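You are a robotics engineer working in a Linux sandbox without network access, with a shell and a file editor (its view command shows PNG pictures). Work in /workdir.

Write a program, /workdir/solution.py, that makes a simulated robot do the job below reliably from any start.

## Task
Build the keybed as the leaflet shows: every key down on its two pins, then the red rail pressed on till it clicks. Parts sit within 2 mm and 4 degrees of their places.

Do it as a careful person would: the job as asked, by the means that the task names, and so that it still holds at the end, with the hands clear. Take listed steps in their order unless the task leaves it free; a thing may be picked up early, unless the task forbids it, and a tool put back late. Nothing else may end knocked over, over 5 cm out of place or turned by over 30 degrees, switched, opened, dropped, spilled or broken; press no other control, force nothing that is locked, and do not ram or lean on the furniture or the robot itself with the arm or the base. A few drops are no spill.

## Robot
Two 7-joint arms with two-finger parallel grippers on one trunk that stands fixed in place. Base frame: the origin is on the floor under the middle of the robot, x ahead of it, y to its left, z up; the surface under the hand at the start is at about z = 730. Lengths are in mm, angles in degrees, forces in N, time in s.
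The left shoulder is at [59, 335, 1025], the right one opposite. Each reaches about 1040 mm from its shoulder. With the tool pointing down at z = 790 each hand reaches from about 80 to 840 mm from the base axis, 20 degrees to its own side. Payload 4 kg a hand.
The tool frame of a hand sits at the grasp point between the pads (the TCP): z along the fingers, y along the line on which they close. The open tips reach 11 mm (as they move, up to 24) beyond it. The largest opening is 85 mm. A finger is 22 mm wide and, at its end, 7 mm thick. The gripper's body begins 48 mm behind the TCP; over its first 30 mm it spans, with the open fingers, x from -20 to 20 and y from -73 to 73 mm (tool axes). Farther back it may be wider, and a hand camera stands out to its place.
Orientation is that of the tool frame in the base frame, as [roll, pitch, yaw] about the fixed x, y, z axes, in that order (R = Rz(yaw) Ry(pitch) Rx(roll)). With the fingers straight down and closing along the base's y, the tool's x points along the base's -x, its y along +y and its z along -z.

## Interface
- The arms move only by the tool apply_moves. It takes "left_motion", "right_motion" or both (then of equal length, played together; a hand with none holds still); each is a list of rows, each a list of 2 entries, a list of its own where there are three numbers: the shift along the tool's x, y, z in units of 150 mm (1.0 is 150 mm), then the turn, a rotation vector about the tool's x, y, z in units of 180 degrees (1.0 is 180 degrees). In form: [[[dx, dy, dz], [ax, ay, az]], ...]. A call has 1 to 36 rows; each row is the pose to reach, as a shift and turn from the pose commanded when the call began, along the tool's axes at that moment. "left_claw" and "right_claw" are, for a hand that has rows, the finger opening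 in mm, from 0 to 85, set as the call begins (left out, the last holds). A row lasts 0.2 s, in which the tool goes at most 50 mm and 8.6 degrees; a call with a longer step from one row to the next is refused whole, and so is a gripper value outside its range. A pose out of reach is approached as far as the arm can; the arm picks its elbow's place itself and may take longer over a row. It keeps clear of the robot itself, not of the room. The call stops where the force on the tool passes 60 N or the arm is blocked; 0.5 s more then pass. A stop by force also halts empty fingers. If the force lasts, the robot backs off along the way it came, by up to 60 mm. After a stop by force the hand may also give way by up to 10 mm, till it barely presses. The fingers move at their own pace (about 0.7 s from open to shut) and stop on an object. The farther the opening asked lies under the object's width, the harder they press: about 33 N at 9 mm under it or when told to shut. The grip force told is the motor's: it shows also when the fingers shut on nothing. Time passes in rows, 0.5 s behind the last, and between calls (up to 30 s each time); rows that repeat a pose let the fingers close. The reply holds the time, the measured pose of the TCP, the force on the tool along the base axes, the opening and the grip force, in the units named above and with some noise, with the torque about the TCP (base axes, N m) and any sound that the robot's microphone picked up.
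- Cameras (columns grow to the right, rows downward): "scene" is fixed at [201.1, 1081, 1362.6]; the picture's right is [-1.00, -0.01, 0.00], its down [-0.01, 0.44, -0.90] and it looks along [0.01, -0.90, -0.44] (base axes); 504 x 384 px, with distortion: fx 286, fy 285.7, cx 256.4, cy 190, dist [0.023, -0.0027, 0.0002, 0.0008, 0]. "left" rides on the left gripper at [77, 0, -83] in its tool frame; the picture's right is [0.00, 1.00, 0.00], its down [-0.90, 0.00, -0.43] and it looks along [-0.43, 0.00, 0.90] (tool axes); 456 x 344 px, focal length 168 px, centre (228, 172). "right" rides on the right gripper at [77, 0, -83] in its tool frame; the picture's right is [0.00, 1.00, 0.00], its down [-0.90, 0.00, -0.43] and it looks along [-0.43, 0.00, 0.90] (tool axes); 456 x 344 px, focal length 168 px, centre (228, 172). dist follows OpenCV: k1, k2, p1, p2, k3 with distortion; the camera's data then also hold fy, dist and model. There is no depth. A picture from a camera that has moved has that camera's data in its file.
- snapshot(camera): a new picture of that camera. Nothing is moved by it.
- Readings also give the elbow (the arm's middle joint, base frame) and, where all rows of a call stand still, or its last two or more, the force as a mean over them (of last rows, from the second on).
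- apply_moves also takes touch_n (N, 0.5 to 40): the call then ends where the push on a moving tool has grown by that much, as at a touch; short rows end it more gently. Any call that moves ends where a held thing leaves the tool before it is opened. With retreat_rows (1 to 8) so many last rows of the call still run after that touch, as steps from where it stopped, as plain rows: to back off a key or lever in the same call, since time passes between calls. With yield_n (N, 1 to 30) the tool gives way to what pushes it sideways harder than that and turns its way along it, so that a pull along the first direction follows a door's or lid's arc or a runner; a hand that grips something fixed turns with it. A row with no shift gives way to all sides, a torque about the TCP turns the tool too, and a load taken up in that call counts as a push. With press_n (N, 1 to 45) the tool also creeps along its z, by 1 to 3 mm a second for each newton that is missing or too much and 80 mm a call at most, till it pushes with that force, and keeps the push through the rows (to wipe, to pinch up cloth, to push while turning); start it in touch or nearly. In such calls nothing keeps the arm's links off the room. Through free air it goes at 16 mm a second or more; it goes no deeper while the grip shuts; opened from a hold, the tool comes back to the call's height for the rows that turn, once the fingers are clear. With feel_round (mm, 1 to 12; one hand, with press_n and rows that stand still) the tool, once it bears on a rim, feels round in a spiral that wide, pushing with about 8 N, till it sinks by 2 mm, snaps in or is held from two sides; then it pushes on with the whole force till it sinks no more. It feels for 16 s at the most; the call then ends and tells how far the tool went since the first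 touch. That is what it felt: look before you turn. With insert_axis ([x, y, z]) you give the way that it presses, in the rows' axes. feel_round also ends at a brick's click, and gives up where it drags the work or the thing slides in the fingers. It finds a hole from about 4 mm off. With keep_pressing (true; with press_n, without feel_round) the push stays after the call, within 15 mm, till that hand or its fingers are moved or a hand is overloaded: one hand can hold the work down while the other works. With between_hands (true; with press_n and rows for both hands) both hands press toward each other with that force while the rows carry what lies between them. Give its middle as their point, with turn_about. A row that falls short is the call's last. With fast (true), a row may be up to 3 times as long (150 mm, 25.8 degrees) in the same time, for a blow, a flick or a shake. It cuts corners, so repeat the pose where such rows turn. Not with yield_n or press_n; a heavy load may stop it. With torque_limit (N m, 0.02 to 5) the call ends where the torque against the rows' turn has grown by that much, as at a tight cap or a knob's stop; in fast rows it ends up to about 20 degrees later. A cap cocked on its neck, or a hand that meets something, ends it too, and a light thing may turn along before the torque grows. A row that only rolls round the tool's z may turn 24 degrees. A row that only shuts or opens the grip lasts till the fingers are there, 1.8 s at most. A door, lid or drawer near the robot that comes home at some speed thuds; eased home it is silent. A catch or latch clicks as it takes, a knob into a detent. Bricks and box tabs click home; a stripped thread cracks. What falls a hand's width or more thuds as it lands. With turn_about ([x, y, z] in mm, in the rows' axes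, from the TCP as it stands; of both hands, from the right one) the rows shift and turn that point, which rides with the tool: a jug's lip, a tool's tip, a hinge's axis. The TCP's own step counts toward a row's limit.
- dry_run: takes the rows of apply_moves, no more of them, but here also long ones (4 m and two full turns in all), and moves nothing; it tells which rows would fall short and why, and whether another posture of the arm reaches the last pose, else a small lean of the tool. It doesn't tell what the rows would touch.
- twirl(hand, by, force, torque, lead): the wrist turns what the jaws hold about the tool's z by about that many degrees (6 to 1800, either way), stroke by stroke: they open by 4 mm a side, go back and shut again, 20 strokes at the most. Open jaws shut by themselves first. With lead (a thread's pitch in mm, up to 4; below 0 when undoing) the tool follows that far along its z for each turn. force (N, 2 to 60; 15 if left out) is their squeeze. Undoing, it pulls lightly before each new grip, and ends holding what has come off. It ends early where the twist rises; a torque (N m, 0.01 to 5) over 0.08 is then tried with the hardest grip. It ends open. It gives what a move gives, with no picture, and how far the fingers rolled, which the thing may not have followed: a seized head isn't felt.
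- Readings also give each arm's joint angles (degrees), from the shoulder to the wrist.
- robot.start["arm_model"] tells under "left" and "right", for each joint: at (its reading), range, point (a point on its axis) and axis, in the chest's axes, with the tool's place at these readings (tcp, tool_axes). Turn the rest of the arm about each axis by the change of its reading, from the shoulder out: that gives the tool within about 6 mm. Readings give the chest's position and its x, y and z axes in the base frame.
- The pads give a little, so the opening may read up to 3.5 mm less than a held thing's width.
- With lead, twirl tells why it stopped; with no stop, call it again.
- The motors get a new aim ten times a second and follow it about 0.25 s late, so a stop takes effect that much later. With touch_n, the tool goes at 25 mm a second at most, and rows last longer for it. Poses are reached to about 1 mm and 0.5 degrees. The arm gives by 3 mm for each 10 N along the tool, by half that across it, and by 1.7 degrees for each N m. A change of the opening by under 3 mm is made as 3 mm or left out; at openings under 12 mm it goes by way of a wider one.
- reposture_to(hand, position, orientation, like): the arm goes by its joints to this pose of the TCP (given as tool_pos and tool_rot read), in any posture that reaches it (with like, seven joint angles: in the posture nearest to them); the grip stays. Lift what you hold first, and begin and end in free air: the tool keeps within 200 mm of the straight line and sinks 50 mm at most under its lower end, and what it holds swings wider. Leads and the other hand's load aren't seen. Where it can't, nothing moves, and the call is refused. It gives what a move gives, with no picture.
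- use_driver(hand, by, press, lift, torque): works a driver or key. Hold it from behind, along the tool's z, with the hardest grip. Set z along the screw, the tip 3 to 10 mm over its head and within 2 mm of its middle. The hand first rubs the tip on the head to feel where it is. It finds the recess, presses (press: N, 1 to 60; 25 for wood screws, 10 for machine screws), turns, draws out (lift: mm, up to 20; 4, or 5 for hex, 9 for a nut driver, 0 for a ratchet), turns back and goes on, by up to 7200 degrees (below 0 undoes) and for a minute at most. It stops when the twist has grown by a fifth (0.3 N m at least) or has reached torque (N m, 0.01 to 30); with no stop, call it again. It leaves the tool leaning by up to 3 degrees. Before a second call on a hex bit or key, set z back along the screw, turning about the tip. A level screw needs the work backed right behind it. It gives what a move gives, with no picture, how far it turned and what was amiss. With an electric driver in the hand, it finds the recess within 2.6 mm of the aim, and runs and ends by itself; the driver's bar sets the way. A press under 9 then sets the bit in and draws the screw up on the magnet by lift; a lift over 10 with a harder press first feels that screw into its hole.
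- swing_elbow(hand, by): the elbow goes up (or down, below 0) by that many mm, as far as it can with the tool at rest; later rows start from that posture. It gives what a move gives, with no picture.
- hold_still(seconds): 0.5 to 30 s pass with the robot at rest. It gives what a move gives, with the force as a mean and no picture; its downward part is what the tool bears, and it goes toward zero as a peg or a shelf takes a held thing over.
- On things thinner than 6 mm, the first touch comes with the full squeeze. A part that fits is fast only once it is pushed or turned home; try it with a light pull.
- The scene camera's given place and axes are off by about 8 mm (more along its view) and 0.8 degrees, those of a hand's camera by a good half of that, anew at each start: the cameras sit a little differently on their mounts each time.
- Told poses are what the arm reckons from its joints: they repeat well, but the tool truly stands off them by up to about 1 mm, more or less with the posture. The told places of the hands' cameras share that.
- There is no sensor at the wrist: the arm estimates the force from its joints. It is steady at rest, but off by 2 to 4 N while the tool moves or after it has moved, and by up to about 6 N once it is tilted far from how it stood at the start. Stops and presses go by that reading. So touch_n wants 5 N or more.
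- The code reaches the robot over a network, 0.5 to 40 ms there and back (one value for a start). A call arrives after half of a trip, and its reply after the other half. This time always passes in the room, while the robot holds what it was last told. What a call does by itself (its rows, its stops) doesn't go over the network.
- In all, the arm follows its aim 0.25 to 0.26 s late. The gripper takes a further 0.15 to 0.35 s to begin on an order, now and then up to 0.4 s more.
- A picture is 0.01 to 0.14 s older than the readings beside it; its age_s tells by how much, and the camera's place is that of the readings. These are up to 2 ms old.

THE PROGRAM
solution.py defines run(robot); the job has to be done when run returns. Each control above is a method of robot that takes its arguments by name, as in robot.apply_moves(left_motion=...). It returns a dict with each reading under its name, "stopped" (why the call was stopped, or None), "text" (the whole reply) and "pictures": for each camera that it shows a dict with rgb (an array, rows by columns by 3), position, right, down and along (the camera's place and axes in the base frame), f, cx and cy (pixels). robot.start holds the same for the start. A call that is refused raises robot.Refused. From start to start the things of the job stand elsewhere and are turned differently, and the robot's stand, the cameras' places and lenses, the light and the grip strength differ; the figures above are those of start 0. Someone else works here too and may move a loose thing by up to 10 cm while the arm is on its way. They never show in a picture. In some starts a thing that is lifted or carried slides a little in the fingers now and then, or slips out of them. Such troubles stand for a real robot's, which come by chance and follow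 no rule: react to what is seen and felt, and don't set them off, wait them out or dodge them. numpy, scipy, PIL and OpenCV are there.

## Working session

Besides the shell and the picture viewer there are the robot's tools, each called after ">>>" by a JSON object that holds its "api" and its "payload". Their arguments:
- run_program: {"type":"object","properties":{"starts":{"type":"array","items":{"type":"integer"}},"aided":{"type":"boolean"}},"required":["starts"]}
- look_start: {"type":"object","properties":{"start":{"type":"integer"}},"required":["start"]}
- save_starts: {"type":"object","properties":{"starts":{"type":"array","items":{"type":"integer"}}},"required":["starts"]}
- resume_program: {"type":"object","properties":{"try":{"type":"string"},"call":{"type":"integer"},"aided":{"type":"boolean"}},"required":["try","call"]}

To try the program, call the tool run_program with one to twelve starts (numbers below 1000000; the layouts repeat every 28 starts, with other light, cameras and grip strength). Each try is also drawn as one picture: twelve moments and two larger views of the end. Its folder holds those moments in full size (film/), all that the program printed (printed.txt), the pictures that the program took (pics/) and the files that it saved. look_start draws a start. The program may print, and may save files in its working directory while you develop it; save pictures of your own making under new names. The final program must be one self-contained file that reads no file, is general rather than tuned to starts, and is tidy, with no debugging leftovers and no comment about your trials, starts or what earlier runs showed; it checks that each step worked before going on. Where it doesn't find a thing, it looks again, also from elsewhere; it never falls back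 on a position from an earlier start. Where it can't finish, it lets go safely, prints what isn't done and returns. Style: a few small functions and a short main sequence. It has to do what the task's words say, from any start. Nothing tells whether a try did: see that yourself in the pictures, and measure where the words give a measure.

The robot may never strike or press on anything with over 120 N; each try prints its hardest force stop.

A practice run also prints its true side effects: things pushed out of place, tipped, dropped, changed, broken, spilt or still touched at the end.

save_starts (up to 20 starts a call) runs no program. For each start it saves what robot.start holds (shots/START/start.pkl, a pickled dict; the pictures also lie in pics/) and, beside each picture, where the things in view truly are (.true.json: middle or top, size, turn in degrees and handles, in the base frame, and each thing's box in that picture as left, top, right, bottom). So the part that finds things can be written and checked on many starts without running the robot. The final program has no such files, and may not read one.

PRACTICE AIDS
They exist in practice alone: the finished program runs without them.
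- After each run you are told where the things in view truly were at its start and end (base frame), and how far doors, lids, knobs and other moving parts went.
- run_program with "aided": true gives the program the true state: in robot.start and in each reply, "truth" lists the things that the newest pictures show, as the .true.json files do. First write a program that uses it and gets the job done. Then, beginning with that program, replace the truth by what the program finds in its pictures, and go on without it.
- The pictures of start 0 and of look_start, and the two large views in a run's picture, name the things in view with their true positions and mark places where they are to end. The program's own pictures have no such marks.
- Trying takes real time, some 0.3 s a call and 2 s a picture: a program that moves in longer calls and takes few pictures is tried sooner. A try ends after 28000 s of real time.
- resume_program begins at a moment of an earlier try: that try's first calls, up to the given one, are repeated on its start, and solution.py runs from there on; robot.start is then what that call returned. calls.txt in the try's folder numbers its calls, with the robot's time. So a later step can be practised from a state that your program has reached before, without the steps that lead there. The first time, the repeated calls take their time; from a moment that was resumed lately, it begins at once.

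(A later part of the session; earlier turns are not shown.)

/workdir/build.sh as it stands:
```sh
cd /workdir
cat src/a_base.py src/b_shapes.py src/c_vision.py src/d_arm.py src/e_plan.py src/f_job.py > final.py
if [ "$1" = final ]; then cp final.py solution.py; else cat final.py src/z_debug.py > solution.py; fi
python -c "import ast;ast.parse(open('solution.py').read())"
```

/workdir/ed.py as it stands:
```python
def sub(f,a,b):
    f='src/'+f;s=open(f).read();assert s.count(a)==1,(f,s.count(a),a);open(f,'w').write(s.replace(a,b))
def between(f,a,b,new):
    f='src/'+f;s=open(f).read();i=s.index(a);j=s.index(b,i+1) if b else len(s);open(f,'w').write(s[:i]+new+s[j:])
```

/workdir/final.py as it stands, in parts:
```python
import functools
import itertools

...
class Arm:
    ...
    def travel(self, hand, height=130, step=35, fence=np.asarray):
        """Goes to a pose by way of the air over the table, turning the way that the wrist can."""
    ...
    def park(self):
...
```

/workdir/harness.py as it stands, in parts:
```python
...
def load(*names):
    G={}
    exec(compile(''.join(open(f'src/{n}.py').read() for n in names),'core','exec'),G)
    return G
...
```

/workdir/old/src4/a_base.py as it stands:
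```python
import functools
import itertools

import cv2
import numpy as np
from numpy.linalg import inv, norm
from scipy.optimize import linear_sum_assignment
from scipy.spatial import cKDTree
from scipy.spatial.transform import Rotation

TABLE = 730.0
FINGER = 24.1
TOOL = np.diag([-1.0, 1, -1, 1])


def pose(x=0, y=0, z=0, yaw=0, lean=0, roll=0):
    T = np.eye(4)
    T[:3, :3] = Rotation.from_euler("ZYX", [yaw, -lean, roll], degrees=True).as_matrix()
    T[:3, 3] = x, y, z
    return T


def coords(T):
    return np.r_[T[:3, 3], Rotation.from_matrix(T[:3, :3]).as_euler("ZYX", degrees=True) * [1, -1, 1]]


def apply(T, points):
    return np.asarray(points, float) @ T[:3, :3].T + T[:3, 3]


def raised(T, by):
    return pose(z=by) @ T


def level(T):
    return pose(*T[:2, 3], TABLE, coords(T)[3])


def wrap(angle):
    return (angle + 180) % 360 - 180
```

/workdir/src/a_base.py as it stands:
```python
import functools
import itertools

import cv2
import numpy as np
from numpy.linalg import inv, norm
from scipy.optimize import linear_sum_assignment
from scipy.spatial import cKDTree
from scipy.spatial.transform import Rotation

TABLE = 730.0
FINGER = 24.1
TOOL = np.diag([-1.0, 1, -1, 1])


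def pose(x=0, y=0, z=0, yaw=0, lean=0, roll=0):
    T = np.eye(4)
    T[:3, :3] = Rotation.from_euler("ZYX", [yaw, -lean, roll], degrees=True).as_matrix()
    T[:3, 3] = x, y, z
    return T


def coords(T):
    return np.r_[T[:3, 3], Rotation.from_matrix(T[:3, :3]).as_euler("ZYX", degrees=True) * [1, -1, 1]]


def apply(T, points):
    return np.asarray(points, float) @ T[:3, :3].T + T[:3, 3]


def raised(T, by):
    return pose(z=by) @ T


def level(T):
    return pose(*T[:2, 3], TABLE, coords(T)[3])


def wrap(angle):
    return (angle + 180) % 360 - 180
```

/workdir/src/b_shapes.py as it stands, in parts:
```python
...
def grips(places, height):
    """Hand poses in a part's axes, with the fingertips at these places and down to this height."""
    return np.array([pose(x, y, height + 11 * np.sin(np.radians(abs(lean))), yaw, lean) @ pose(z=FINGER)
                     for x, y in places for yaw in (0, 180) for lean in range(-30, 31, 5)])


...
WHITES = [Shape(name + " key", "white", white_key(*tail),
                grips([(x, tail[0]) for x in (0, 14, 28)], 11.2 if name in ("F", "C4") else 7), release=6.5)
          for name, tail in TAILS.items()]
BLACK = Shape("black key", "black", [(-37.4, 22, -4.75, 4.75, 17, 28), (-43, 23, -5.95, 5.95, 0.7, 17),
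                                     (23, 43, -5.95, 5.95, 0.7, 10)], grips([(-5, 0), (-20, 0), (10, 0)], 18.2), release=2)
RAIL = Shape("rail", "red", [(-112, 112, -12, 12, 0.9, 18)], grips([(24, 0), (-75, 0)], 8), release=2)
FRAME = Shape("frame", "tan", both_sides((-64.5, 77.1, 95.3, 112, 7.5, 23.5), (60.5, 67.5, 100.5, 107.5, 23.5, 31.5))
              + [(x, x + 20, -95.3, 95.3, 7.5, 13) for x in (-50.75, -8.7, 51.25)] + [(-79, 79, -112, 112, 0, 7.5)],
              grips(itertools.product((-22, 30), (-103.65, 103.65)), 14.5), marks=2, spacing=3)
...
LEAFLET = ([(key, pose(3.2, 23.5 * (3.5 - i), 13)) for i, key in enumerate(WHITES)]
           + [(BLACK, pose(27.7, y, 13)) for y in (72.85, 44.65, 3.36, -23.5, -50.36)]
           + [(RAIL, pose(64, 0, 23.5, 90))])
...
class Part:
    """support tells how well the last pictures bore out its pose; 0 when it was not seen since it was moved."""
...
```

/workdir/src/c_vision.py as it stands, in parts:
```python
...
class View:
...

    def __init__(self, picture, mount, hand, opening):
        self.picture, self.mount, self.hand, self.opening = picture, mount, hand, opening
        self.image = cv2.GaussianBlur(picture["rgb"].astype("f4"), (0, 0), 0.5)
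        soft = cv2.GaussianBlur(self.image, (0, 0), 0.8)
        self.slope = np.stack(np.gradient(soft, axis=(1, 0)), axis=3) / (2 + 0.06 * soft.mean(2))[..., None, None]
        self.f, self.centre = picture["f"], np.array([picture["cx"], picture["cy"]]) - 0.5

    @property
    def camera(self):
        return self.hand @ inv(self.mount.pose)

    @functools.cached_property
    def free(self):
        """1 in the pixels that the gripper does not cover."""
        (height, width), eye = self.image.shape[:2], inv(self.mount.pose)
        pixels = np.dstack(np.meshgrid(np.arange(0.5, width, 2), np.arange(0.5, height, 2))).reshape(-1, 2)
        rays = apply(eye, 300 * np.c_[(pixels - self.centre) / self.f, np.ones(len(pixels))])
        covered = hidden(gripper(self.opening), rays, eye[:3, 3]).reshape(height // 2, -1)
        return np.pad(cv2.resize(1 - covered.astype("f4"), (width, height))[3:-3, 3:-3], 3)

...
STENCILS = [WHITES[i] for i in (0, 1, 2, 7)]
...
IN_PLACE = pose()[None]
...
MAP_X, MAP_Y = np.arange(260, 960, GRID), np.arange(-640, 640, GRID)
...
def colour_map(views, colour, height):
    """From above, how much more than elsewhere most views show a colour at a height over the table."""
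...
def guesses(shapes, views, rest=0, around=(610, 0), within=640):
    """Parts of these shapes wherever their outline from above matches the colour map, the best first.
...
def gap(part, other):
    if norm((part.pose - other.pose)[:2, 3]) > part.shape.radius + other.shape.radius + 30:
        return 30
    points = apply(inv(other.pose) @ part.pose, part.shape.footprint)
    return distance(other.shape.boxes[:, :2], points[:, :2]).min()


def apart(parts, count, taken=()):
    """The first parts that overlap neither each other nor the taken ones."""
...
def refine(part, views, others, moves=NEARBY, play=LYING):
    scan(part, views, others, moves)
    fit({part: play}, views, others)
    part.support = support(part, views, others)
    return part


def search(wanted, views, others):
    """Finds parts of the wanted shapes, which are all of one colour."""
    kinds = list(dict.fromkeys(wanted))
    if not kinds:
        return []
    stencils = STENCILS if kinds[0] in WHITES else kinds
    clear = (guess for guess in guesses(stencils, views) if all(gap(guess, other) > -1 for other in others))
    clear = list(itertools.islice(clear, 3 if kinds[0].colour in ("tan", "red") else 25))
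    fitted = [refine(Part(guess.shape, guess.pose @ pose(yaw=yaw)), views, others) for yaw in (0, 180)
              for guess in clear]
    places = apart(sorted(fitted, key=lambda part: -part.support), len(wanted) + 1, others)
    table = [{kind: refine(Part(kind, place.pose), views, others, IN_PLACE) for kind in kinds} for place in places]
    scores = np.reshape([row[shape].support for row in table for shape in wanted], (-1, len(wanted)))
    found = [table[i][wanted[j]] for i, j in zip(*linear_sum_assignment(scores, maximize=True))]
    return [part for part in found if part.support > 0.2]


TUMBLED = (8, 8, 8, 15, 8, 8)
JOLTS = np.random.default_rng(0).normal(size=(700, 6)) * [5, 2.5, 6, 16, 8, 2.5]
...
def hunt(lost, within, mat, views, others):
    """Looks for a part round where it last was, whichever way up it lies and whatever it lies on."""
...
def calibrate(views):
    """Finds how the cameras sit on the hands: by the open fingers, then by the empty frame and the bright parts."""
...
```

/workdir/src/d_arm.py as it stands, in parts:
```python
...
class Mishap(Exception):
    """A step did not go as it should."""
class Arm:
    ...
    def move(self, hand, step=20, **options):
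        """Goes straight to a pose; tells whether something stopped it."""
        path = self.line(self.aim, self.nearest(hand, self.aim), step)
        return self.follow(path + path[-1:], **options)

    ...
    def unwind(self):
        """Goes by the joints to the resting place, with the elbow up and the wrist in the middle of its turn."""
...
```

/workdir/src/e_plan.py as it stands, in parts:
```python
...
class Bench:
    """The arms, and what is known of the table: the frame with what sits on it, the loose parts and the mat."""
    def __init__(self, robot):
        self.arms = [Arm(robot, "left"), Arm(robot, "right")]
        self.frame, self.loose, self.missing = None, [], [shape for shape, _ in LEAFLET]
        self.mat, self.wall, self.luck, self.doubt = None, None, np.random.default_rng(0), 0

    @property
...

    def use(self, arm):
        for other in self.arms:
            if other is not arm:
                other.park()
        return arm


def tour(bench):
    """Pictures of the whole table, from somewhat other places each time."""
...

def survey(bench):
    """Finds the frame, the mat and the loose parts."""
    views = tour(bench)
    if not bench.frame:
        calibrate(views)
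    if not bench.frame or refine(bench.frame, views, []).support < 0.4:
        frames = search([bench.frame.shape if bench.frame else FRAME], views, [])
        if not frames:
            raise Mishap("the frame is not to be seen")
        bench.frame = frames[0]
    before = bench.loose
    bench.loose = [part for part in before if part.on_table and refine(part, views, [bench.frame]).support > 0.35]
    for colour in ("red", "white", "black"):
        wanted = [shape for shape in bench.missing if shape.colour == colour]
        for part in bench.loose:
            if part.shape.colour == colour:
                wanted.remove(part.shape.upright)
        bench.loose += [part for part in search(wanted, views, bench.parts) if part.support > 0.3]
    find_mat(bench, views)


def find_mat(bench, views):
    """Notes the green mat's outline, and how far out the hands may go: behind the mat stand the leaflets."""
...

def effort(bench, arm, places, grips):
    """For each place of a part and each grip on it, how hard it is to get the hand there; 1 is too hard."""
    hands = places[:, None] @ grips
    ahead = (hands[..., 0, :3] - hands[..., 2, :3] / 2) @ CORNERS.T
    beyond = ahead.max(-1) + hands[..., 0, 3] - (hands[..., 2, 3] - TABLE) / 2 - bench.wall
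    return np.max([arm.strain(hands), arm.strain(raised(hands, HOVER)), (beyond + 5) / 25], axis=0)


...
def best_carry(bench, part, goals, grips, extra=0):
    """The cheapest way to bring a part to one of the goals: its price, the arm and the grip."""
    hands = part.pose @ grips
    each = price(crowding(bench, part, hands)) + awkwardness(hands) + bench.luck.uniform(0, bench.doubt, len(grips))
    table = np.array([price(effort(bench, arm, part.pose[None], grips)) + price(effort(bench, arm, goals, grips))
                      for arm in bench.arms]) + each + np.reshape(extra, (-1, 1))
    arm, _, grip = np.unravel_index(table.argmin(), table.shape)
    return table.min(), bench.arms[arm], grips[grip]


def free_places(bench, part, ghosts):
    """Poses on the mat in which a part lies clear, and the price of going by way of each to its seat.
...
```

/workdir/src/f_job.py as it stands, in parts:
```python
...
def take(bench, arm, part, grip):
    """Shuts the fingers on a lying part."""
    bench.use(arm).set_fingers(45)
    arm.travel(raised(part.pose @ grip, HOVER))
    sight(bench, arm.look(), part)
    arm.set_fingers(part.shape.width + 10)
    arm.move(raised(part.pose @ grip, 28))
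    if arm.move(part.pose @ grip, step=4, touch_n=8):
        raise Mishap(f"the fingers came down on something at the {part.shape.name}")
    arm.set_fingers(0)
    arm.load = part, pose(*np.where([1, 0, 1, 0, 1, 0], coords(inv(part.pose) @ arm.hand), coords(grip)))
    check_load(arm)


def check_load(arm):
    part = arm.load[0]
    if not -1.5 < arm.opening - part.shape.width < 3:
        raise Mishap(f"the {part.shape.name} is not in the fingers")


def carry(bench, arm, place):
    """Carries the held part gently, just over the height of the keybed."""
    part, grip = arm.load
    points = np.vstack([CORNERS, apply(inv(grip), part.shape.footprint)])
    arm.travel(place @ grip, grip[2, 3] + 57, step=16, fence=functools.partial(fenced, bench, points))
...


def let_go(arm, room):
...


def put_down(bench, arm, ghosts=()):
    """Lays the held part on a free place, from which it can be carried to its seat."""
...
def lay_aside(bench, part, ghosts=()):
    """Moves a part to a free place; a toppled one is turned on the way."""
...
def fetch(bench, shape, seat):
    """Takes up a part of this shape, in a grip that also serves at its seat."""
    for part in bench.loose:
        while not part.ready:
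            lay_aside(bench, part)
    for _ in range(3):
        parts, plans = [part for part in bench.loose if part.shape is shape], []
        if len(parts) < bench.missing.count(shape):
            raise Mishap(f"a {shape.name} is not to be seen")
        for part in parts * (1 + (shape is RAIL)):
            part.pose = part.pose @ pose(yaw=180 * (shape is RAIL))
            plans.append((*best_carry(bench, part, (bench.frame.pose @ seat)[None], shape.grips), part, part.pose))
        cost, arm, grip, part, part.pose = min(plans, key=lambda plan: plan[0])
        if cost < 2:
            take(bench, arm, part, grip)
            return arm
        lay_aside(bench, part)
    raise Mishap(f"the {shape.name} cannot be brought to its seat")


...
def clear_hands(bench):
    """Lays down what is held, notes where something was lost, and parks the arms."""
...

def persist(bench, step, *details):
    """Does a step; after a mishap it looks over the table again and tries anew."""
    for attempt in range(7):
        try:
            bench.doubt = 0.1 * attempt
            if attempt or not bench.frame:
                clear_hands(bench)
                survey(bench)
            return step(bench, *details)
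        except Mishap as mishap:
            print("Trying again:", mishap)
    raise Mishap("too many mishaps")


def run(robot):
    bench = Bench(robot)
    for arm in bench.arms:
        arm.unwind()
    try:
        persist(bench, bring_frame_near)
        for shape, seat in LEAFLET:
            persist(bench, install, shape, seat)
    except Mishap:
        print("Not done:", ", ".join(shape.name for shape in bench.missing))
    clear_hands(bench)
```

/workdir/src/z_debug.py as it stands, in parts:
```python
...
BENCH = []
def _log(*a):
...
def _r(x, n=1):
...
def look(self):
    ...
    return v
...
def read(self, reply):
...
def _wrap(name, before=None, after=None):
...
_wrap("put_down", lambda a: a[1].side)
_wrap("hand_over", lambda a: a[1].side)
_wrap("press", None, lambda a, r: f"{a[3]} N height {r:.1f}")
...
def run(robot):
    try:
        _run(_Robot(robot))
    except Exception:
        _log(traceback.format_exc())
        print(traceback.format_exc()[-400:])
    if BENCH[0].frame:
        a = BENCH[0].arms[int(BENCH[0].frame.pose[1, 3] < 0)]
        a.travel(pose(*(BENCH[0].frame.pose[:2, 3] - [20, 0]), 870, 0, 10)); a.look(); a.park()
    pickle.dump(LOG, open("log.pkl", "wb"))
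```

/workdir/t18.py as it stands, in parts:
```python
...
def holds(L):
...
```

```bash
cd /workdir && python - <<'E'
from ed import *
between('c_vision.py','def search(','TUMBLED =','''def identify(places, wanted, views, others):
    """Tells which of the wanted shapes lies at which of the places."""
    table = [{kind: refine(Part(kind, place.pose), views, others, IN_PLACE) for kind in set(wanted)} for place in places]
    scores = np.reshape([row[shape].support for row in table for shape in wanted], (len(places), len(wanted)))
    return [table[i][wanted[j]] for i, j in zip(*linear_sum_assignment(scores, maximize=True))]


def search(wanted, views, others, least=0.2):
    """Finds parts of the wanted shapes, which are all of one colour and lie upright on the table."""
    stencils = STENCILS if wanted[0] in WHITES else wanted[:1]
    clear = (guess for guess in guesses(stencils, views) if all(gap(guess, other) > -1 for other in others))
    clear = list(itertools.islice(clear, 3 if len(wanted) == 1 else 25))
    fitted = [refine(Part(guess.shape, guess.pose @ pose(yaw=yaw)), views, others) for yaw in (0, 180)
              for guess in clear]
    places = apart(sorted(fitted, key=lambda part: -part.support), len(wanted) + 1, others)
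    return [part for part in identify(places, wanted, views, others) if part.support > least]


''')
between('e_plan.py','def survey(','def effort','''def find_frame(bench, views):
    if not bench.frame or refine(bench.frame, views, []).support < 0.4:
        frames = search([bench.frame.shape if bench.frame else FRAME], views, [])
        if not frames:
            raise Mishap("the frame is not to be seen")
        bench.frame = frames[0]


def find_mat(views):
    """The outline of the green mat."""
    green = colour_map(views, "green", 0)
    green = cv2.morphologyEx((green > 0.7 * np.nanpercentile(green, 95)).astype("u1"), cv2.MORPH_OPEN, np.ones((3, 3)))
    _, labels, sizes, _ = cv2.connectedComponentsWithStats(green)
    cells = np.argwhere(labels == 1 + sizes[1:, cv2.CC_STAT_AREA].argmax())
    return cv2.convexHull(np.c_[MAP_X[cells[:, 0]], MAP_Y[cells[:, 1]]].astype("f4"))


def find_strays(bench, views):
    """Looks for the loose parts that have moved, and for those that were not seen so far."""
    strays = [(part, 110 * max(bench.mishaps, 1)) for part in bench.loose
              if not (part.support and part.ready and refine(part, views, [bench.frame]).support > 0.35)]
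    strays += [(Part(shape, pose(610, 0, TABLE)), 640) for shape in bench.unseen]
    bench.loose = [part for part in bench.loose if part not in dict(strays)]
    for stray, within in strays:
        part = hunt(stray, within, bench.mat, views, bench.parts)
        bench.loose += [part] * bool(part.support > 0.3)
    whites = [part for part in bench.loose if part.ready and part.shape in WHITES]
    bench.loose = [part for part in bench.loose if part not in whites]
    bench.loose += identify(whites, [part.shape for part in whites], views, bench.parts)


def survey(bench):
    """Finds the mat, the frame, the loose parts, and how far out the hands may go: behind the mat stand leaflets."""
    views = tour(bench)
    if bench.frame:
        find_frame(bench, views)
        find_strays(bench, views)
    else:
        calibrate(views)
        find_frame(bench, views)
        bench.mat = find_mat(views)
        for wanted in ([RAIL], WHITES, [BLACK] * 5):
            bench.loose += search(wanted, views, bench.parts, 0.3)
    bench.wall = max(bench.mat[:, 0, 0].max() - 10, *(apply(p.pose, p.shape.footprint)[:, 0].max() for p in bench.parts))


''')
sub('e_plan.py','''        self.mat, self.wall, self.luck, self.doubt = None, None, np.random.default_rng(0), 0
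''','''        self.mat, self.wall, self.luck, self.mishaps = None, None, np.random.default_rng(0), 0
''')
sub('e_plan.py','''    def use(self, arm):''','''    @property
    def unseen(self):
        return list((Counter(self.missing) - Counter(part.shape.upright for part in self.loose)).elements())

    def use(self, arm):''')
sub('a_base.py','import itertools\n','import itertools\nfrom collections import Counter\n')
sub('e_plan.py','bench.luck.uniform(0, bench.doubt, len(grips))','bench.luck.random(len(grips)) * bench.mishaps / 10')
sub('f_job.py','''    for part in bench.loose:
        while not part.ready:
            lay_aside(bench, part)
    for _ in range(3):
        parts, plans = [part for part in bench.loose if part.shape is shape], []
        if len(parts) < bench.missing.count(shape):
            raise Mishap(f"a {shape.name} is not to be seen")
''','''    for _ in range(3):
        parts, plans = [part for part in bench.loose if part.shape is shape], []
        if not parts:
            raise Mishap(f"the {shape.name} is not to be seen")
''')
between('f_job.py','def persist(','def run(','''def look_over(bench):
    """Surveys the table, and sets the parts that have fallen upright on it, the topmost first."""
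    for _ in range(6):
        clear_hands(bench)
        survey(bench)
        fallen = [part for part in bench.loose if not part.ready]
        if fallen:
            lay_aside(bench, max(fallen, key=lambda part: (part.pose @ part.shape.middle)[2, 3]))
        elif not bench.unseen or bench.mishaps > 1:
            return
        else:
            raise Mishap(f"the {bench.unseen[0].name} is not to be seen")
    raise Mishap("not all parts lie upright")


def persist(bench, step, *details):
    """Does a step; after a mishap it looks over the table again and tries anew."""
    for bench.mishaps in range(8):
        try:
            if bench.mishaps or not bench.frame:
                look_over(bench)
            return step(bench, *details)
        except Mishap as mishap:
            print("Trying again:", mishap)
    raise Mishap("too many mishaps")


''')
sub('f_job.py','''    if arm.move(part.pose @ grip, step=4, touch_n=8):
''','''    if arm.move(part.pose @ grip, step=4, touch_n=8) and (arm.hand - part.pose @ grip)[2, 3] > 3:
''')
E
cat > src/y_drop.py <<'E'


def _run(robot):
    bench = Bench(robot)
    rng = np.random.default_rng(int(robot.start["pictures"]["left"]["rgb"].sum()))
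    for arm in bench.arms:
        arm.unwind()
    persist(bench, bring_frame_near)
    n = rng.integers(1, 4)
    for shape, seat in LEAFLET[:n]:
        persist(bench, install, shape, seat)
    for colour in list(rng.permutation(["white", "white", "black", "black"])):
        try:
            parts = [p for p in bench.loose if p.shape.colour == colour and p.ready]
            kind = rng.choice(["free", "part", "frame"], p=[0.3, 0.4, 0.3])
            for _ in range(30):
                part = parts[rng.integers(len(parts))]
                if kind == "free":
                    pl = free_places(bench, part, [])[0]; place = pl[rng.integers(len(pl))]
                elif kind == "part":
                    o = [p for p in bench.loose if p is not part]; place = level(o[rng.integers(len(o))].pose @ pose(*rng.uniform(-1, 1, 2) * [45, 30], 0, rng.uniform(0, 360)))
                else:
                    place = level(bench.frame.pose @ pose(*rng.uniform(-1, 1, 2) * [90, 120], 0, rng.uniform(0, 360)))
                if cv2.pointPolygonTest(bench.mat, tuple(place[:2, 3]), True) < 70:
                    continue
                place = raised(place, 60 if kind == "frame" else 48) @ pose(roll=rng.choice([0, 35, -35, 55, -55]))
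                cost, arm, grip = best_carry(bench, part, place[None], part.shape.grips[abs(part.shape.grips[:, 2, 0]) < 0.2])
                if cost < 1.5:
                    break
            else:
                raise Mishap("no plan")
            take(bench, arm, part, grip)
            carry(bench, arm, place)
            part.pose, part.support = arm.hand @ inv(grip), 0
            _log("DROP", kind, part.shape.name, _r(coords(part.pose)))
            let_go(arm, 25)
        except Mishap:
            if not any(a.load for a in bench.arms):
                continue
        try:
            persist(bench, look_over)
        except Mishap:
            break
    clear_hands(bench)
E
grep -n "doubt" src/*.py; sed -n '/^def clear_hands/,/^def look_over/p' src/f_job.py
```

```text
def clear_hands(bench):
    """Lays down what is held, notes where something was lost, and parks the arms."""
    for arm in sorted(bench.arms, key=lambda arm: arm.load is not None):
        if arm.load:
            part, grip = arm.load
            if part is not bench.frame:
                part.pose = arm.hand @ inv(grip)
            if arm.opening > 5 and part is not bench.frame:
                put_down(bench, arm)
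            else:
                let_go(arm, 12)
        arm.park()


def look_over(bench):
```

```bash
cd /workdir && python - <<'E'
from ed import *
sub('f_job.py','''def check_load(arm):
    part = arm.load[0]
    if not -1.5 < arm.opening - part.shape.width < 3:
        raise Mishap(f"the {part.shape.name} is not in the fingers")
''','''def holds(arm):
    return -1.5 < arm.opening - arm.load[0].shape.width < 3


def check_load(arm):
    if not holds(arm):
        raise Mishap(f"the {arm.load[0].shape.name} is not in the fingers")
''')
between('f_job.py','def clear_hands(','def look_over(','''def clear_hands(bench):
    """Lays down what is held, notes where something was lost, and parks the arms."""
    for arm in sorted(bench.arms, key=lambda arm: arm.load is not None):
        if arm.load and arm.load[0] is not bench.frame:
            part, grip = arm.load
            part.pose, part.support = arm.hand @ inv(grip), 0
            if holds(arm):
                put_down(bench, arm)
        if arm.load:
            let_go(arm, 12)
        arm.park()


''')
sub('f_job.py','''        except Mishap as mishap:
            print("Trying''','''        except (Mishap, bench.robot.Refused) as mishap:
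            print("Trying''')
sub('f_job.py','''bench.missing))
    clear_hands(bench)
''','''bench.missing))
    for _ in range(3):
        with contextlib.suppress(Mishap):
            clear_hands(bench)
''')
sub('a_base.py','import functools\n','import contextlib\nimport functools\n')
sub('e_plan.py','''        self.arms = [Arm''','''        self.robot, self.arms = robot, [Arm''')
sub('z_debug.py','''    if BENCH[0].frame:
        a = BENCH[0].arms[int(BENCH[0].frame.pose[1, 3] < 0)]
        a.travel(pose(*(BENCH[0].frame.pose[:2, 3] - [20, 0]), 870, 0, 10)); a.look(); a.park()
''','''    with contextlib.suppress(Exception):
        a = BENCH[0].arms[int(BENCH[0].frame.pose[1, 3] < 0)]
        a.travel(pose(*(BENCH[0].frame.pose[:2, 3] - [20, 0]), 870, 0, 10)); a.look(); a.park()
''')
sub('z_debug.py','''_wrap("hand_over"''','''_wrap("hunt", None, lambda a, r: f"{a[0].shape.name} from {_r(coords(a[0].pose), 0)} within {a[1]}: {_r(coords(r.pose), 0)} roll {coords(r.shape.turn)[5]:.0f} support {r.support:.2f}")
_wrap("hand_over"''')
E
sh build.sh && cat src/y_drop.py >> solution.py && python -c "
import ast;ast.parse(open('/workdir/solution.py').read())" && python -m pyflakes final.py 2>&1 | head; sed -n 1,200p harness.py | head -30
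```

```text
python3.13: No module named pyflakes
import pickle,sys,time,glob,numpy as np,cv2
from stats import truth
from mont import mont
def load(*names):
    G={}
    exec(compile(''.join(open(f'src/{n}.py').read() for n in names),'core','exec'),G)
    return G
NM={'low c':'C3','high c':'C4'}
def true_parts(G,things):
    out=[]
    for t in things:
        n=t['name'];yaw=t.get('yaw',0)+90
        if n=='keybed frame': sh=G['FRAME']
        elif n=='key rail': sh=G['RAIL'];yaw-=90
        elif n=='black piano key': sh=G['BLACK']
        elif n.endswith('piano key'): k=n[:-10];k=NM.get(k,k.upper());sh=[w for w in G['WHITES'] if w.name==k+' key'][0]
        else: continue
        out.append(G['Part'](sh,G['pose'](*t['centre'][:2],730,yaw)))
    return out
def views_of(G,f,sel=None):
    L=pickle.load(open(f,'rb'));arms={};V=[]
    for l in (L if sel is None else L[sel]):
        if l['side'] not in arms:
            a=G['Arm'].__new__(G['Arm']);a.eye=l['eye'];a.side=l['side'];a.sign=1 if a.side=='left' else -1;arms[l['side']]=a
        a=arms[l['side']];a.hand=l['hand'];a.opening=l['opening'];V.append(G['View'](a,l['pic']))
    return V,arms
def drawv(G,v,parts,others=(),s=2,mask=True):
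    im=v.image.copy()
    if mask: im[...,2]+=40*(1-v.free)
    im=cv2.resize(np.clip(im*1.3,0,255).astype('u1')[...,::-1],None,fx=s,fy=s,interpolation=cv2.INTER_CUBIC)
```

>>> {"api": "run_program", "payload": {"starts": [0,3,7,12], "aided": true}}

```text
start 0: the program ran to its end; ended at 1110 s after 522 calls; force stops 0; side effects: none; picture: runs/015_start0/film.png
truly, at the start (base frame, mm): keybed frame middle [656.0, 8.0, 747.0], turned -86.0 degrees; low c piano key middle [475.0, -10.0, 738.0], turned -84.0 degrees; black piano key middle [529.0, 271.0, 744.0], turned -87.0 degrees; d piano key middle [602.0, 310.0, 738.0], turned -92.0 degrees; black piano key middle [621.0, -304.0, 744.0], turned -107.0 degrees; e piano key middle [482.0, -78.0, 738.0], turned 90.0 degrees; f piano key middle [477.0, 35.0, 738.0], turned -90.0 degrees; black piano key middle [630.0, 178.0, 744.0], turned -78.0 degrees; g piano key middle [419.0, -197.0, 738.0], turned -141.0 degrees; black piano key middle [755.0, 246.0, 744.0], turned 59.0 degrees; a piano key middle [434.0, 210.0, 738.0], turned -6.0 degrees; black piano key middle [488.0, 355.0, 744.0], turned -35.0 degrees; b piano key middle [464.0, -292.0, 738.0], turned -87.0 degrees; high c piano key middle [467.0, 97.0, 738.0], turned -97.0 degrees; key rail middle [631.0, -215.0, 739.0], turned -1.0 degrees; bent model leg middle [566.0, 435.0, 769.0], turned -70.0 degrees
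truly, at the end (base frame, mm): keybed frame middle [656.0, 8.0, 747.0], turned -86.0 degrees; low c piano key middle [654.0, 90.0, 751.0], turned -87.0 degrees; black piano key middle [529.0, 271.0, 744.0], turned -87.0 degrees; d piano key middle [655.0, 66.0, 751.0], turned -87.0 degrees; black piano key middle [621.0, -304.0, 744.0], turned -107.0 degrees; e piano key middle [657.0, 43.0, 751.0], turned -87.0 degrees; f piano key middle [477.0, 35.0, 738.0], turned -90.0 degrees; black piano key middle [630.0, 178.0, 744.0], turned -78.0 degrees; black piano key middle [540.0, -99.0, 744.0], turned -170.0 degrees; a piano key middle [490.0, -124.0, 738.0], turned 30.0 degrees; black piano key middle [488.0, 355.0, 744.0], turned -35.0 degrees; high c piano key middle [467.0, 97.0, 738.0], turned -97.0 degrees; key rail middle [631.0, -215.0, 739.0], turned -1.0 degrees; claw arm middle [455.0, 451.0, 759.0], turned -75.0 degrees; brown mailer front wall middle [424.0, -515.0, 731.0], turned to 0.0 degrees (shut 90.0, open 0.0); brown mailer left front ear middle [425.0, -424.0, 731.0], turned to -0.0 degrees (shut 90.0, open 0.0)
truly, parts that move: brown mailer front wall turns from 90 (shut) to 0 (open) degrees: 0 at the start, 0 to 0 on the way, 0 at the end; brown mailer left back ear turns from 90 (shut) to 0 (open) degrees: 0 at the start, 0 to 0 on the way, 0 at the end; brown mailer left lid wing turns from 90 (shut) to 0 (open) degrees: 0 at the start, 0 to 0 on the way, 0 at the end; brown mailer left inner wall turns from 90 (shut) to 0 (open) degrees: -0 at the start, -0 to -0 on the way, -0 at the end; brown mailer left front ear turns from 90 (shut) to 0 (open) degrees: -0 at the start, -0 to -0 on the way, -0 at the end

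start 3: the program ran to its end; ended at 262 s after 133 calls; force stops 0; side effects: none; picture: runs/015_start3/film.png
truly, at the start (base frame, mm): keybed frame middle [691.0, -23.0, 747.0], turned -90.0 degrees; low c piano key middle [494.0, -41.0, 738.0], turned -75.0 degrees; black piano key middle [464.0, 199.0, 744.0], turned -99.0 degrees; d piano key middle [482.0, 100.0, 738.0], turned -89.0 degrees; black piano key middle [795.0, -190.0, 744.0], turned -99.0 degrees; e piano key middle [494.0, -202.0, 738.0], turned -90.0 degrees; f piano key middle [513.0, 146.0, 738.0], turned 89.0 degrees; black piano key middle [783.0, 196.0, 744.0], turned -46.0 degrees; g piano key middle [486.0, -328.0, 738.0], turned 151.0 degrees; black piano key middle [462.0, 283.0, 744.0], turned 48.0 degrees; a piano key middle [585.0, 284.0, 738.0], turned -103.0 degrees; black piano key middle [685.0, 178.0, 744.0], turned -92.0 degrees; b piano key middle [501.0, -141.0, 738.0], turned -95.0 degrees; high c piano key middle [493.0, 45.0, 738.0], turned -92.0 degrees; key rail middle [700.0, -336.0, 739.0], turned 126.0 degrees; claw arm middle [505.0, 401.0, 759.0], turned -75.0 degrees
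truly, at the end (base frame, mm): keybed frame middle [691.0, -23.0, 747.0], turned -90.0 degrees; low c piano key middle [694.0, 59.0, 751.0], turned -90.0 degrees; black piano key middle [464.0, 199.0, 744.0], turned -99.0 degrees; d piano key middle [694.0, 36.0, 751.0], turned -90.0 degrees; black piano key middle [795.0, -190.0, 744.0], turned -99.0 degrees; e piano key middle [695.0, 12.0, 751.0], turned -90.0 degrees; f piano key middle [513.0, 146.0, 738.0], turned 89.0 degrees; black piano key middle [783.0, 196.0, 744.0], turned -46.0 degrees; g piano key middle [490.0, -95.0, 738.0], turned -103.0 degrees; black piano key middle [462.0, 283.0, 744.0], turned 48.0 degrees; a piano key middle [585.0, 284.0, 738.0], turned -103.0 degrees; black piano key middle [685.0, 178.0, 744.0], turned -92.0 degrees; b piano key middle [501.0, -141.0, 738.0], turned -95.0 degrees; high c piano key middle [493.0, 45.0, 738.0], turned -92.0 degrees; key rail middle [700.0, -336.0, 739.0], turned 126.0 degrees; brown mailer left front ear middle [475.0, -474.0, 731.0], turned to -0.0 degrees (shut 90.0, open 0.0)
truly, parts that move: brown mailer left front ear turns from 90 (shut) to 0 (open) degrees: -0 at the start, -0 to -0 on the way, -0 at the end; brown mailer left inner wall turns from 90 (shut) to 0 (open) degrees: -0 at the start, -0 to -0 on the way, -0 at the end; brown mailer left lid wing turns from 90 (shut) to 0 (open) degrees: 0 at the start, 0 to 0 on the way, 0 at the end
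Trying again: row 12 steps farther than a row can; nothing moved
Trying again: row 12 steps farther than a row can; nothing moved
Trying again: row 12 steps farther than a row can; nothing moved
Trying again: row 12 steps farther than a row can; nothing moved
Trying again: row 12 steps farther than a row can; nothing moved
Trying again: row 12 steps farther than a row can; nothing moved
Trying again: row 12 steps farther than a row can; nothing moved
Trying again: row 12 steps farther than a row can; nothing moved
 **options))
              ~~~~~~~~~~~~~~~~~~~~~~^^^^^^^^^^^^^^^^^^^^^^^^^^^^^^^^^^^^^^^^^^^^
  File "solution.py", line 1139, in g
    r = v(**k)
           ~~~~~~~~~~~~^^
Refused: row 12 steps farther than a row can; nothing moved

start 7: the program ran to its end; ended at 1211 s after 568 calls; force stops 0; side effects: none; picture: runs/015_start7/film.png
truly, at the start (base frame, mm): keybed frame middle [687.0, -48.0, 747.0], turned -83.0 degrees; low c piano key middle [499.0, -58.0, 738.0], turned 88.0 degrees; black piano key middle [446.0, 279.0, 744.0], turned 23.0 degrees; d piano key middle [588.0, 125.0, 738.0], turned -101.0 degrees; black piano key middle [467.0, -306.0, 744.0], turned 113.0 degrees; e piano key middle [639.0, -292.0, 738.0], turned 107.0 degrees; f piano key middle [511.0, -156.0, 738.0], turned 90.0 degrees; black piano key middle [780.0, 145.0, 744.0], turned -160.0 degrees; g piano key middle [589.0, -214.0, 738.0], turned 77.0 degrees; black piano key middle [456.0, 164.0, 744.0], turned 97.0 degrees; a piano key middle [546.0, 249.0, 738.0], turned 168.0 degrees; black piano key middle [700.0, 239.0, 744.0], turned -98.0 degrees; b piano key middle [510.0, -114.0, 738.0], turned -91.0 degrees; high c piano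 key middle [741.0, 292.0, 738.0], turned 95.0 degrees; key rail middle [762.0, -349.0, 739.0], turned 104.0 degrees; claw arm middle [505.0, 401.0, 759.0], turned -75.0 degrees
truly, at the end (base frame, mm): keybed frame middle [687.0, -48.0, 747.0], turned -83.0 degrees; low c piano key middle [680.0, 34.0, 751.0], turned -83.0 degrees; black piano key middle [446.0, 279.0, 744.0], turned 23.0 degrees; d piano key middle [683.0, 10.0, 751.0], turned -83.0 degrees; black piano key middle [467.0, -306.0, 744.0], turned 113.0 degrees; e piano key middle [686.0, -13.0, 751.0], turned -83.0 degrees; g piano key middle [528.0, 87.0, 738.0], turned 113.0 degrees; black piano key middle [456.0, 164.0, 744.0], turned 97.0 degrees; a piano key middle [546.0, 249.0, 738.0], turned 168.0 degrees; black piano key middle [516.0, 124.0, 744.0], turned 110.0 degrees; high c piano key middle [489.0, -225.0, 738.0], turned 70.0 degrees; key rail middle [762.0, -349.0, 739.0], turned 104.0 degrees; brown mailer left front ear middle [475.0, -474.0, 731.0], turned to -0.0 degrees (shut 90.0, open 0.0); brown mailer front wall middle [474.0, -565.0, 731.0], turned to 0.0 degrees (shut 90.0, open 0.0); claw arm middle [505.0, 401.0, 759.0], turned -75.0 degrees; model hip block middle [515.0, 540.0, 742.0], turned -78.0 degrees
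truly, parts that move: brown mailer left front ear turns from 90 (shut) to 0 (open) degrees: -0 at the start, -0 to -0 on the way, -0 at the end; brown mailer left inner wall turns from 90 (shut) to 0 (open) degrees: -0 at the start, -0 to -0 on the way, -0 at the end; brown mailer left lid wing turns from 90 (shut) to 0 (open) degrees: 0 at the start, 0 to 0 on the way, 0 at the end; brown mailer left back ear turns from 90 (shut) to 0 (open) degrees: 0 at the start, 0 to 0 on the way, 0 at the end; brown mailer tuck flap turns from 90 (shut) to 0 (open) degrees: -0 at the start, -0 to -0 on the way, -0 at the end; brown mailer left wall top turns from 90 (shut) to 0 (open) degrees: -0 at the start, -0 to -0 on the way, -0 at the end; brown mailer front wall turns from 90 (shut) to 0 (open) degrees: 0 at the start, 0 to 0 on the way, 0 at the end; brown mailer left outer wall turns from 90 (shut) to 0 (open) degrees: -0 at the start, -0 to -0 on the way, -0 at the end
Trying again: the right arm was stopped on its way

start 12: the program ran to its end; ended at 1832 s after 837 calls; force stops 0; side effects: none; picture: runs/015_start12/film.png
truly, at the start (base frame, mm): keybed frame middle [659.0, -163.0, 747.0], turned -98.0 degrees; low c piano key middle [453.0, -189.0, 738.0], turned -89.0 degrees; black piano key middle [524.0, 148.0, 744.0], turned -49.0 degrees; d piano key middle [514.0, 21.0, 738.0], turned -101.0 degrees; black piano key middle [488.0, -392.0, 744.0], turned 146.0 degrees; e piano key middle [467.0, -251.0, 738.0], turned -104.0 degrees; f piano key middle [439.0, -108.0, 738.0], turned -68.0 degrees; black piano key middle [640.0, 212.0, 744.0], turned 100.0 degrees; g piano key middle [602.0, -324.0, 738.0], turned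 86.0 degrees; black piano key middle [657.0, 25.0, 744.0], turned -107.0 degrees; a piano key middle [474.0, 82.0, 738.0], turned 97.0 degrees; black piano key middle [755.0, 147.0, 744.0], turned -72.0 degrees; b piano key middle [365.0, -312.0, 738.0], turned 177.0 degrees; high c piano key middle [469.0, -38.0, 738.0], turned -90.0 degrees; key rail middle [657.0, -428.0, 739.0], turned -149.0 degrees; brown mailer left inner wall middle [495.0, -500.0, 731.0], turned to -0.0 degrees (shut 90.0, open 0.0)
truly, at the end (base frame, mm): keybed frame middle [659.0, -163.0, 747.0], turned -98.0 degrees; low c piano key middle [674.0, -82.0, 751.0], turned -99.0 degrees; black piano key middle [490.0, 25.0, 744.0], turned -110.0 degrees; d piano key middle [671.0, -105.0, 751.0], turned -98.0 degrees; black piano key middle [488.0, -392.0, 744.0], turned 146.0 degrees; e piano key middle [467.0, -251.0, 738.0], turned -104.0 degrees; f piano key middle [565.0, 50.0, 738.0], turned 170.0 degrees; black piano key middle [640.0, 212.0, 744.0], turned 100.0 degrees; g piano key middle [602.0, -324.0, 738.0], turned 86.0 degrees; black piano key middle [657.0, 25.0, 744.0], turned -107.0 degrees; black piano key middle [451.0, -185.0, 744.0], turned -47.0 degrees; b piano key middle [365.0, -312.0, 738.0], turned 177.0 degrees; high c piano key middle [469.0, -37.0, 738.0], turned -89.0 degrees; key rail middle [657.0, -428.0, 739.0], turned -149.0 degrees; model hip block middle [465.0, 440.0, 742.0], turned -78.0 degrees; brown mailer left front ear middle [425.0, -574.0, 731.0], turned to -0.0 degrees (shut 90.0, open 0.0)
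truly, parts that move: brown mailer left inner wall turns from 90 (shut) to 0 (open) degrees: -0 at the start, -0 to -0 on the way, -0 at the end; brown mailer left lid wing turns from 90 (shut) to 0 (open) degrees: 0 at the start, 0 to 0 on the way, 0 at the end; brown mailer left wall top turns from 90 (shut) to 0 (open) degrees: -0 at the start, -0 to -0 on the way, -0 at the end; brown mailer front wall turns from 90 (shut) to 0 (open) degrees: 0 at the start, 0 to 0 on the way, 0 at the end; brown mailer left front ear turns from 90 (shut) to 0 (open) degrees: -0 at the start, -0 to -0 on the way, -0 at the end
Trying again: the black key cannot be passed to the other hand
Trying again: the left arm was stopped on its way
```

```bash
cd /workdir; for s in 0 7 12; do echo == $s; grep -E "DROP|hunt|hand_over|lay_aside|MISHAP|SOUND" runs/015_start$s/log.txt | cut -c1-150; done; echo; grep -v survey runs/015_start3/log.txt | tail -32 | cut -c1-220 | head -12
```

```text
== 0
[114] DROP free B key [440.7, -125.0, 777.6, -60.1, 0.1, -35.0]
[161] hunt B key from [441.0, -125.0, 778.0, -60.0, 0.0, -35.0] within 110: [450.0, -139.0, 730.0, -71.0, -0.0, -0.0] roll 90 support 0.53 18s
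[161] lay_aside B key
[170] hand_over left
[227] hunt B key from [440.0, -150.0, 730.0, 120.0, -0.0, 0.0] within 110: [440.0, -150.0, 731.0, 120.0, 0.0, 2.0] roll 0 support 0.60 18s
[236] DROP free A key [489.7, -125.3, 778.0, 120.1, 0.1, -0.2]
[282] hunt A key from [490.0, -125.0, 778.0, 120.0, 0.0, -0.0] within 110: [489.0, -124.0, 730.0, 120.0, -0.0, -0.0] roll 0 support 0.55 18s
[292] DROP part black key [445.5, -106.9, 777.3, -16.9, 0.2, -54.8]
[338] hunt black key from [446.0, -107.0, 777.0, -17.0, 0.0, -55.0] within 110: [446.0, -102.0, 745.0, -23.0, 6.0, 5.0] roll 0 support 0.42 16s
[338] lay_aside black key
[395] hunt black key from [415.0, -50.0, 730.0, -140.0, -0.0, 0.0] within 110: [414.0, -50.0, 730.0, -140.0, 0.0, 0.0] roll 0 support 0.49 18s
[405] DROP frame black key [588.9, -89.0, 789.6, 56.5, -0.1, -35.1]
[452] hunt black key from [589.0, -89.0, 790.0, 57.0, -0.0, -35.0] within 110: [560.0, -90.0, 730.0, 67.0, 0.0, 0.0] roll -90 support 0.41 17s
[452] lay_aside black key
[461] hand_over left
[518] hunt black key from [540.0, -100.0, 730.0, -80.0, -0.0, 0.0] within 110: [540.0, -100.0, 730.0, -80.0, 0.0, 0.0] roll 0 support 0.39 20s
== 7
[95] MISHAP the right arm was stopped on its way
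[141] hunt E key from [644.0, -270.0, 786.0, -149.0, -0.0, 0.0] within 110: [639.0, -291.0, 730.0, -156.0, -0.0, 0.0] roll 0 support 0.69 19s
[170] DROP frame black key [707.3, -159.5, 791.0, -149.9, 0.2, 35.1]
[217] hunt black key from [707.0, -159.0, 791.0, -150.0, 0.0, 35.0] within 110: [719.0, -151.0, 754.0, -96.0, -0.0, 0.0] roll 0 support 0.56 18s
[217] lay_aside black key
[274] hunt black key from [690.0, -225.0, 730.0, 100.0, -0.0, 0.0] within 110: [690.0, -225.0, 730.0, 100.0, -0.0, -0.0] roll 0 support 0.55 17s
[284] DROP part C4 key [506.4, -144.2, 778.2, 13.7, 0.1, -55.0]
[331] hunt C4 key from [506.0, -144.0, 778.0, 14.0, 0.0, -55.0] within 110: [506.0, -142.0, 747.0, 11.0, 0.0, -0.0] roll 0 support 0.61 19s
[331] lay_aside C4 key
[387] hunt C4 key from [490.0, -225.0, 730.0, 160.0, -0.0, 0.0] within 110: [490.0, -224.0, 730.0, 160.0, 0.0, 0.0] roll 0 support 0.66 21s
[396] DROP free G key [540.7, 100.1, 777.6, -160.0, -0.4, 34.7]
[442] hunt G key from [541.0, 100.0, 778.0, -160.0, -0.0, 35.0] within 110: [528.0, 87.0, 730.0, -157.0, 0.0, 0.0] roll 0 support 0.64 20s
[452] DROP part black key [534.7, 108.0, 778.0, -27.3, -0.2, 55.0]
[498] hunt black key from [535.0, 108.0, 778.0, -27.0, -0.0, 55.0] within 110: [533.0, 115.0, 743.0, -16.0, 12.0, -13.0] roll -90 support 0.46 21s
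[498] lay_aside black key
[506] hand_over left
[564] hunt black key from [515.0, 125.0, 730.0, -160.0, -0.0, 0.0] within 110: [516.0, 125.0, 730.0, -160.0, 0.0, 0.0] roll 0 support 0.39 21s
== 12
[94] DROP part F key [663.5, 27.6, 777.8, -26.9, 0.1, -0.0]
[140] hunt F key from [664.0, 28.0, 778.0, -27.0, 0.0, -0.0] within 110: [687.0, 81.0, 730.0, -12.0, -0.0, -0.0] roll 180 support 0.64 21s
[140] lay_aside F key
[148] hand_over left
[205] hunt F key from [590.0, 50.0, 730.0, -100.0, -0.0, 0.0] within 110: [591.0, 51.0, 728.0, -100.0, -7.0, 1.0] roll 90 support 0.66 21s
[205] lay_aside F key
[213] hand_over left
[271] hunt F key from [565.0, 50.0, 730.0, -100.0, -0.0, 0.0] within 110: [565.0, 50.0, 730.0, -100.0, -0.0, 0.0] roll 0 support 0.70 20s
[281] DROP free black key [464.4, -174.7, 776.4, 39.6, 0.1, 0.1]
[328] hunt black key from [464.0, -175.0, 776.0, 40.0, 0.0, 0.0] within 110: [452.0, -185.0, 730.0, 43.0, 0.0, 0.0] roll 0 support 0.50 16s
[336] DROP frame black key [600.9, -50.1, 789.4, 39.2, 0.0, 34.9]
[382] hunt black key from [601.0, -50.0, 789.0, 39.0, 0.0, 35.0] within 110: [557.0, -34.0, 730.0, -129.0, -0.0, 0.0] roll -90 support 0.35 17s
[382] lay_aside black key
[390] hand_over left
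[395] MISHAP the black key cannot be passed to the other hand
[444] hunt black key from [490.0, 25.0, 730.0, -140.0, -0.0, 0.0] within 110: [525.0, 18.0, 730.0, 41.0, 0.0, 0.0] roll -90 support 0.48 18s
[444] lay_aside black key
[453] hand_over left
[511] hunt black key from [490.0, 25.0, 730.0, -20.0, -0.0, 0.0] within 110: [490.0, 25.0, 730.0, -20.0, 0.0, -0.0] roll 0 support 0.50 23s
[564] DROP free A key [490.3, -100.3, 778.1, 20.2, 0.2, -35.3]
[610] hunt A key from [490.0, -100.0, 778.0, 20.0, 0.0, -35.0] within 110: [493.0, -73.0, 730.0, 19.0, -0.0, 0.0] roll 180 support 0.64 25s
[610] lay_aside A key
[618] hand_over left
[674] hunt A key from [490.0, -75.0, 730.0, 0.0, -0.0, 0.0] within 110: [489.0, -75.0, 729.0, -0.0, -2.0, 1.0] roll 90 support 0.65 25s
[674] lay_aside A key
[678] MISHAP the left arm was stopped on its way
[679] MISHAP the left arm was stopped on its way
[724] hunt A key from [489.0, -75.0, 729.0, -0.0, -2.0, 1.0] within 110: [489.0, -75.0, 729.0, -1.0, -2.0, 1.0] roll 90 support 0.63 24s
[724] lay_aside A key
[733] hand_over left
[789] hunt A key from [490.0, -100.0, 730.0, 0.0, -0.0, 0.0] within 110: [490.0, -100.0, 730.0, -0.0, 0.0, 0.0] roll 0 support 0.64 24s

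[129] Traceback (most recent call last):
  File "solution.py", line 1155, in run
    _run(_Robot(robot))
    ~~~~^^^^^^^^^^^^^^^
  File "solution.py", line 1206, in _run
    clear_hands(bench)
    ~~~~~~~~~~~^^^^^^^
  File "solution.py", line 998, in clear_hands
    arm.park()
    ~~~~~~~~^^
  File "solution.py", line 618, in park
    self.travel(self.rest)
```

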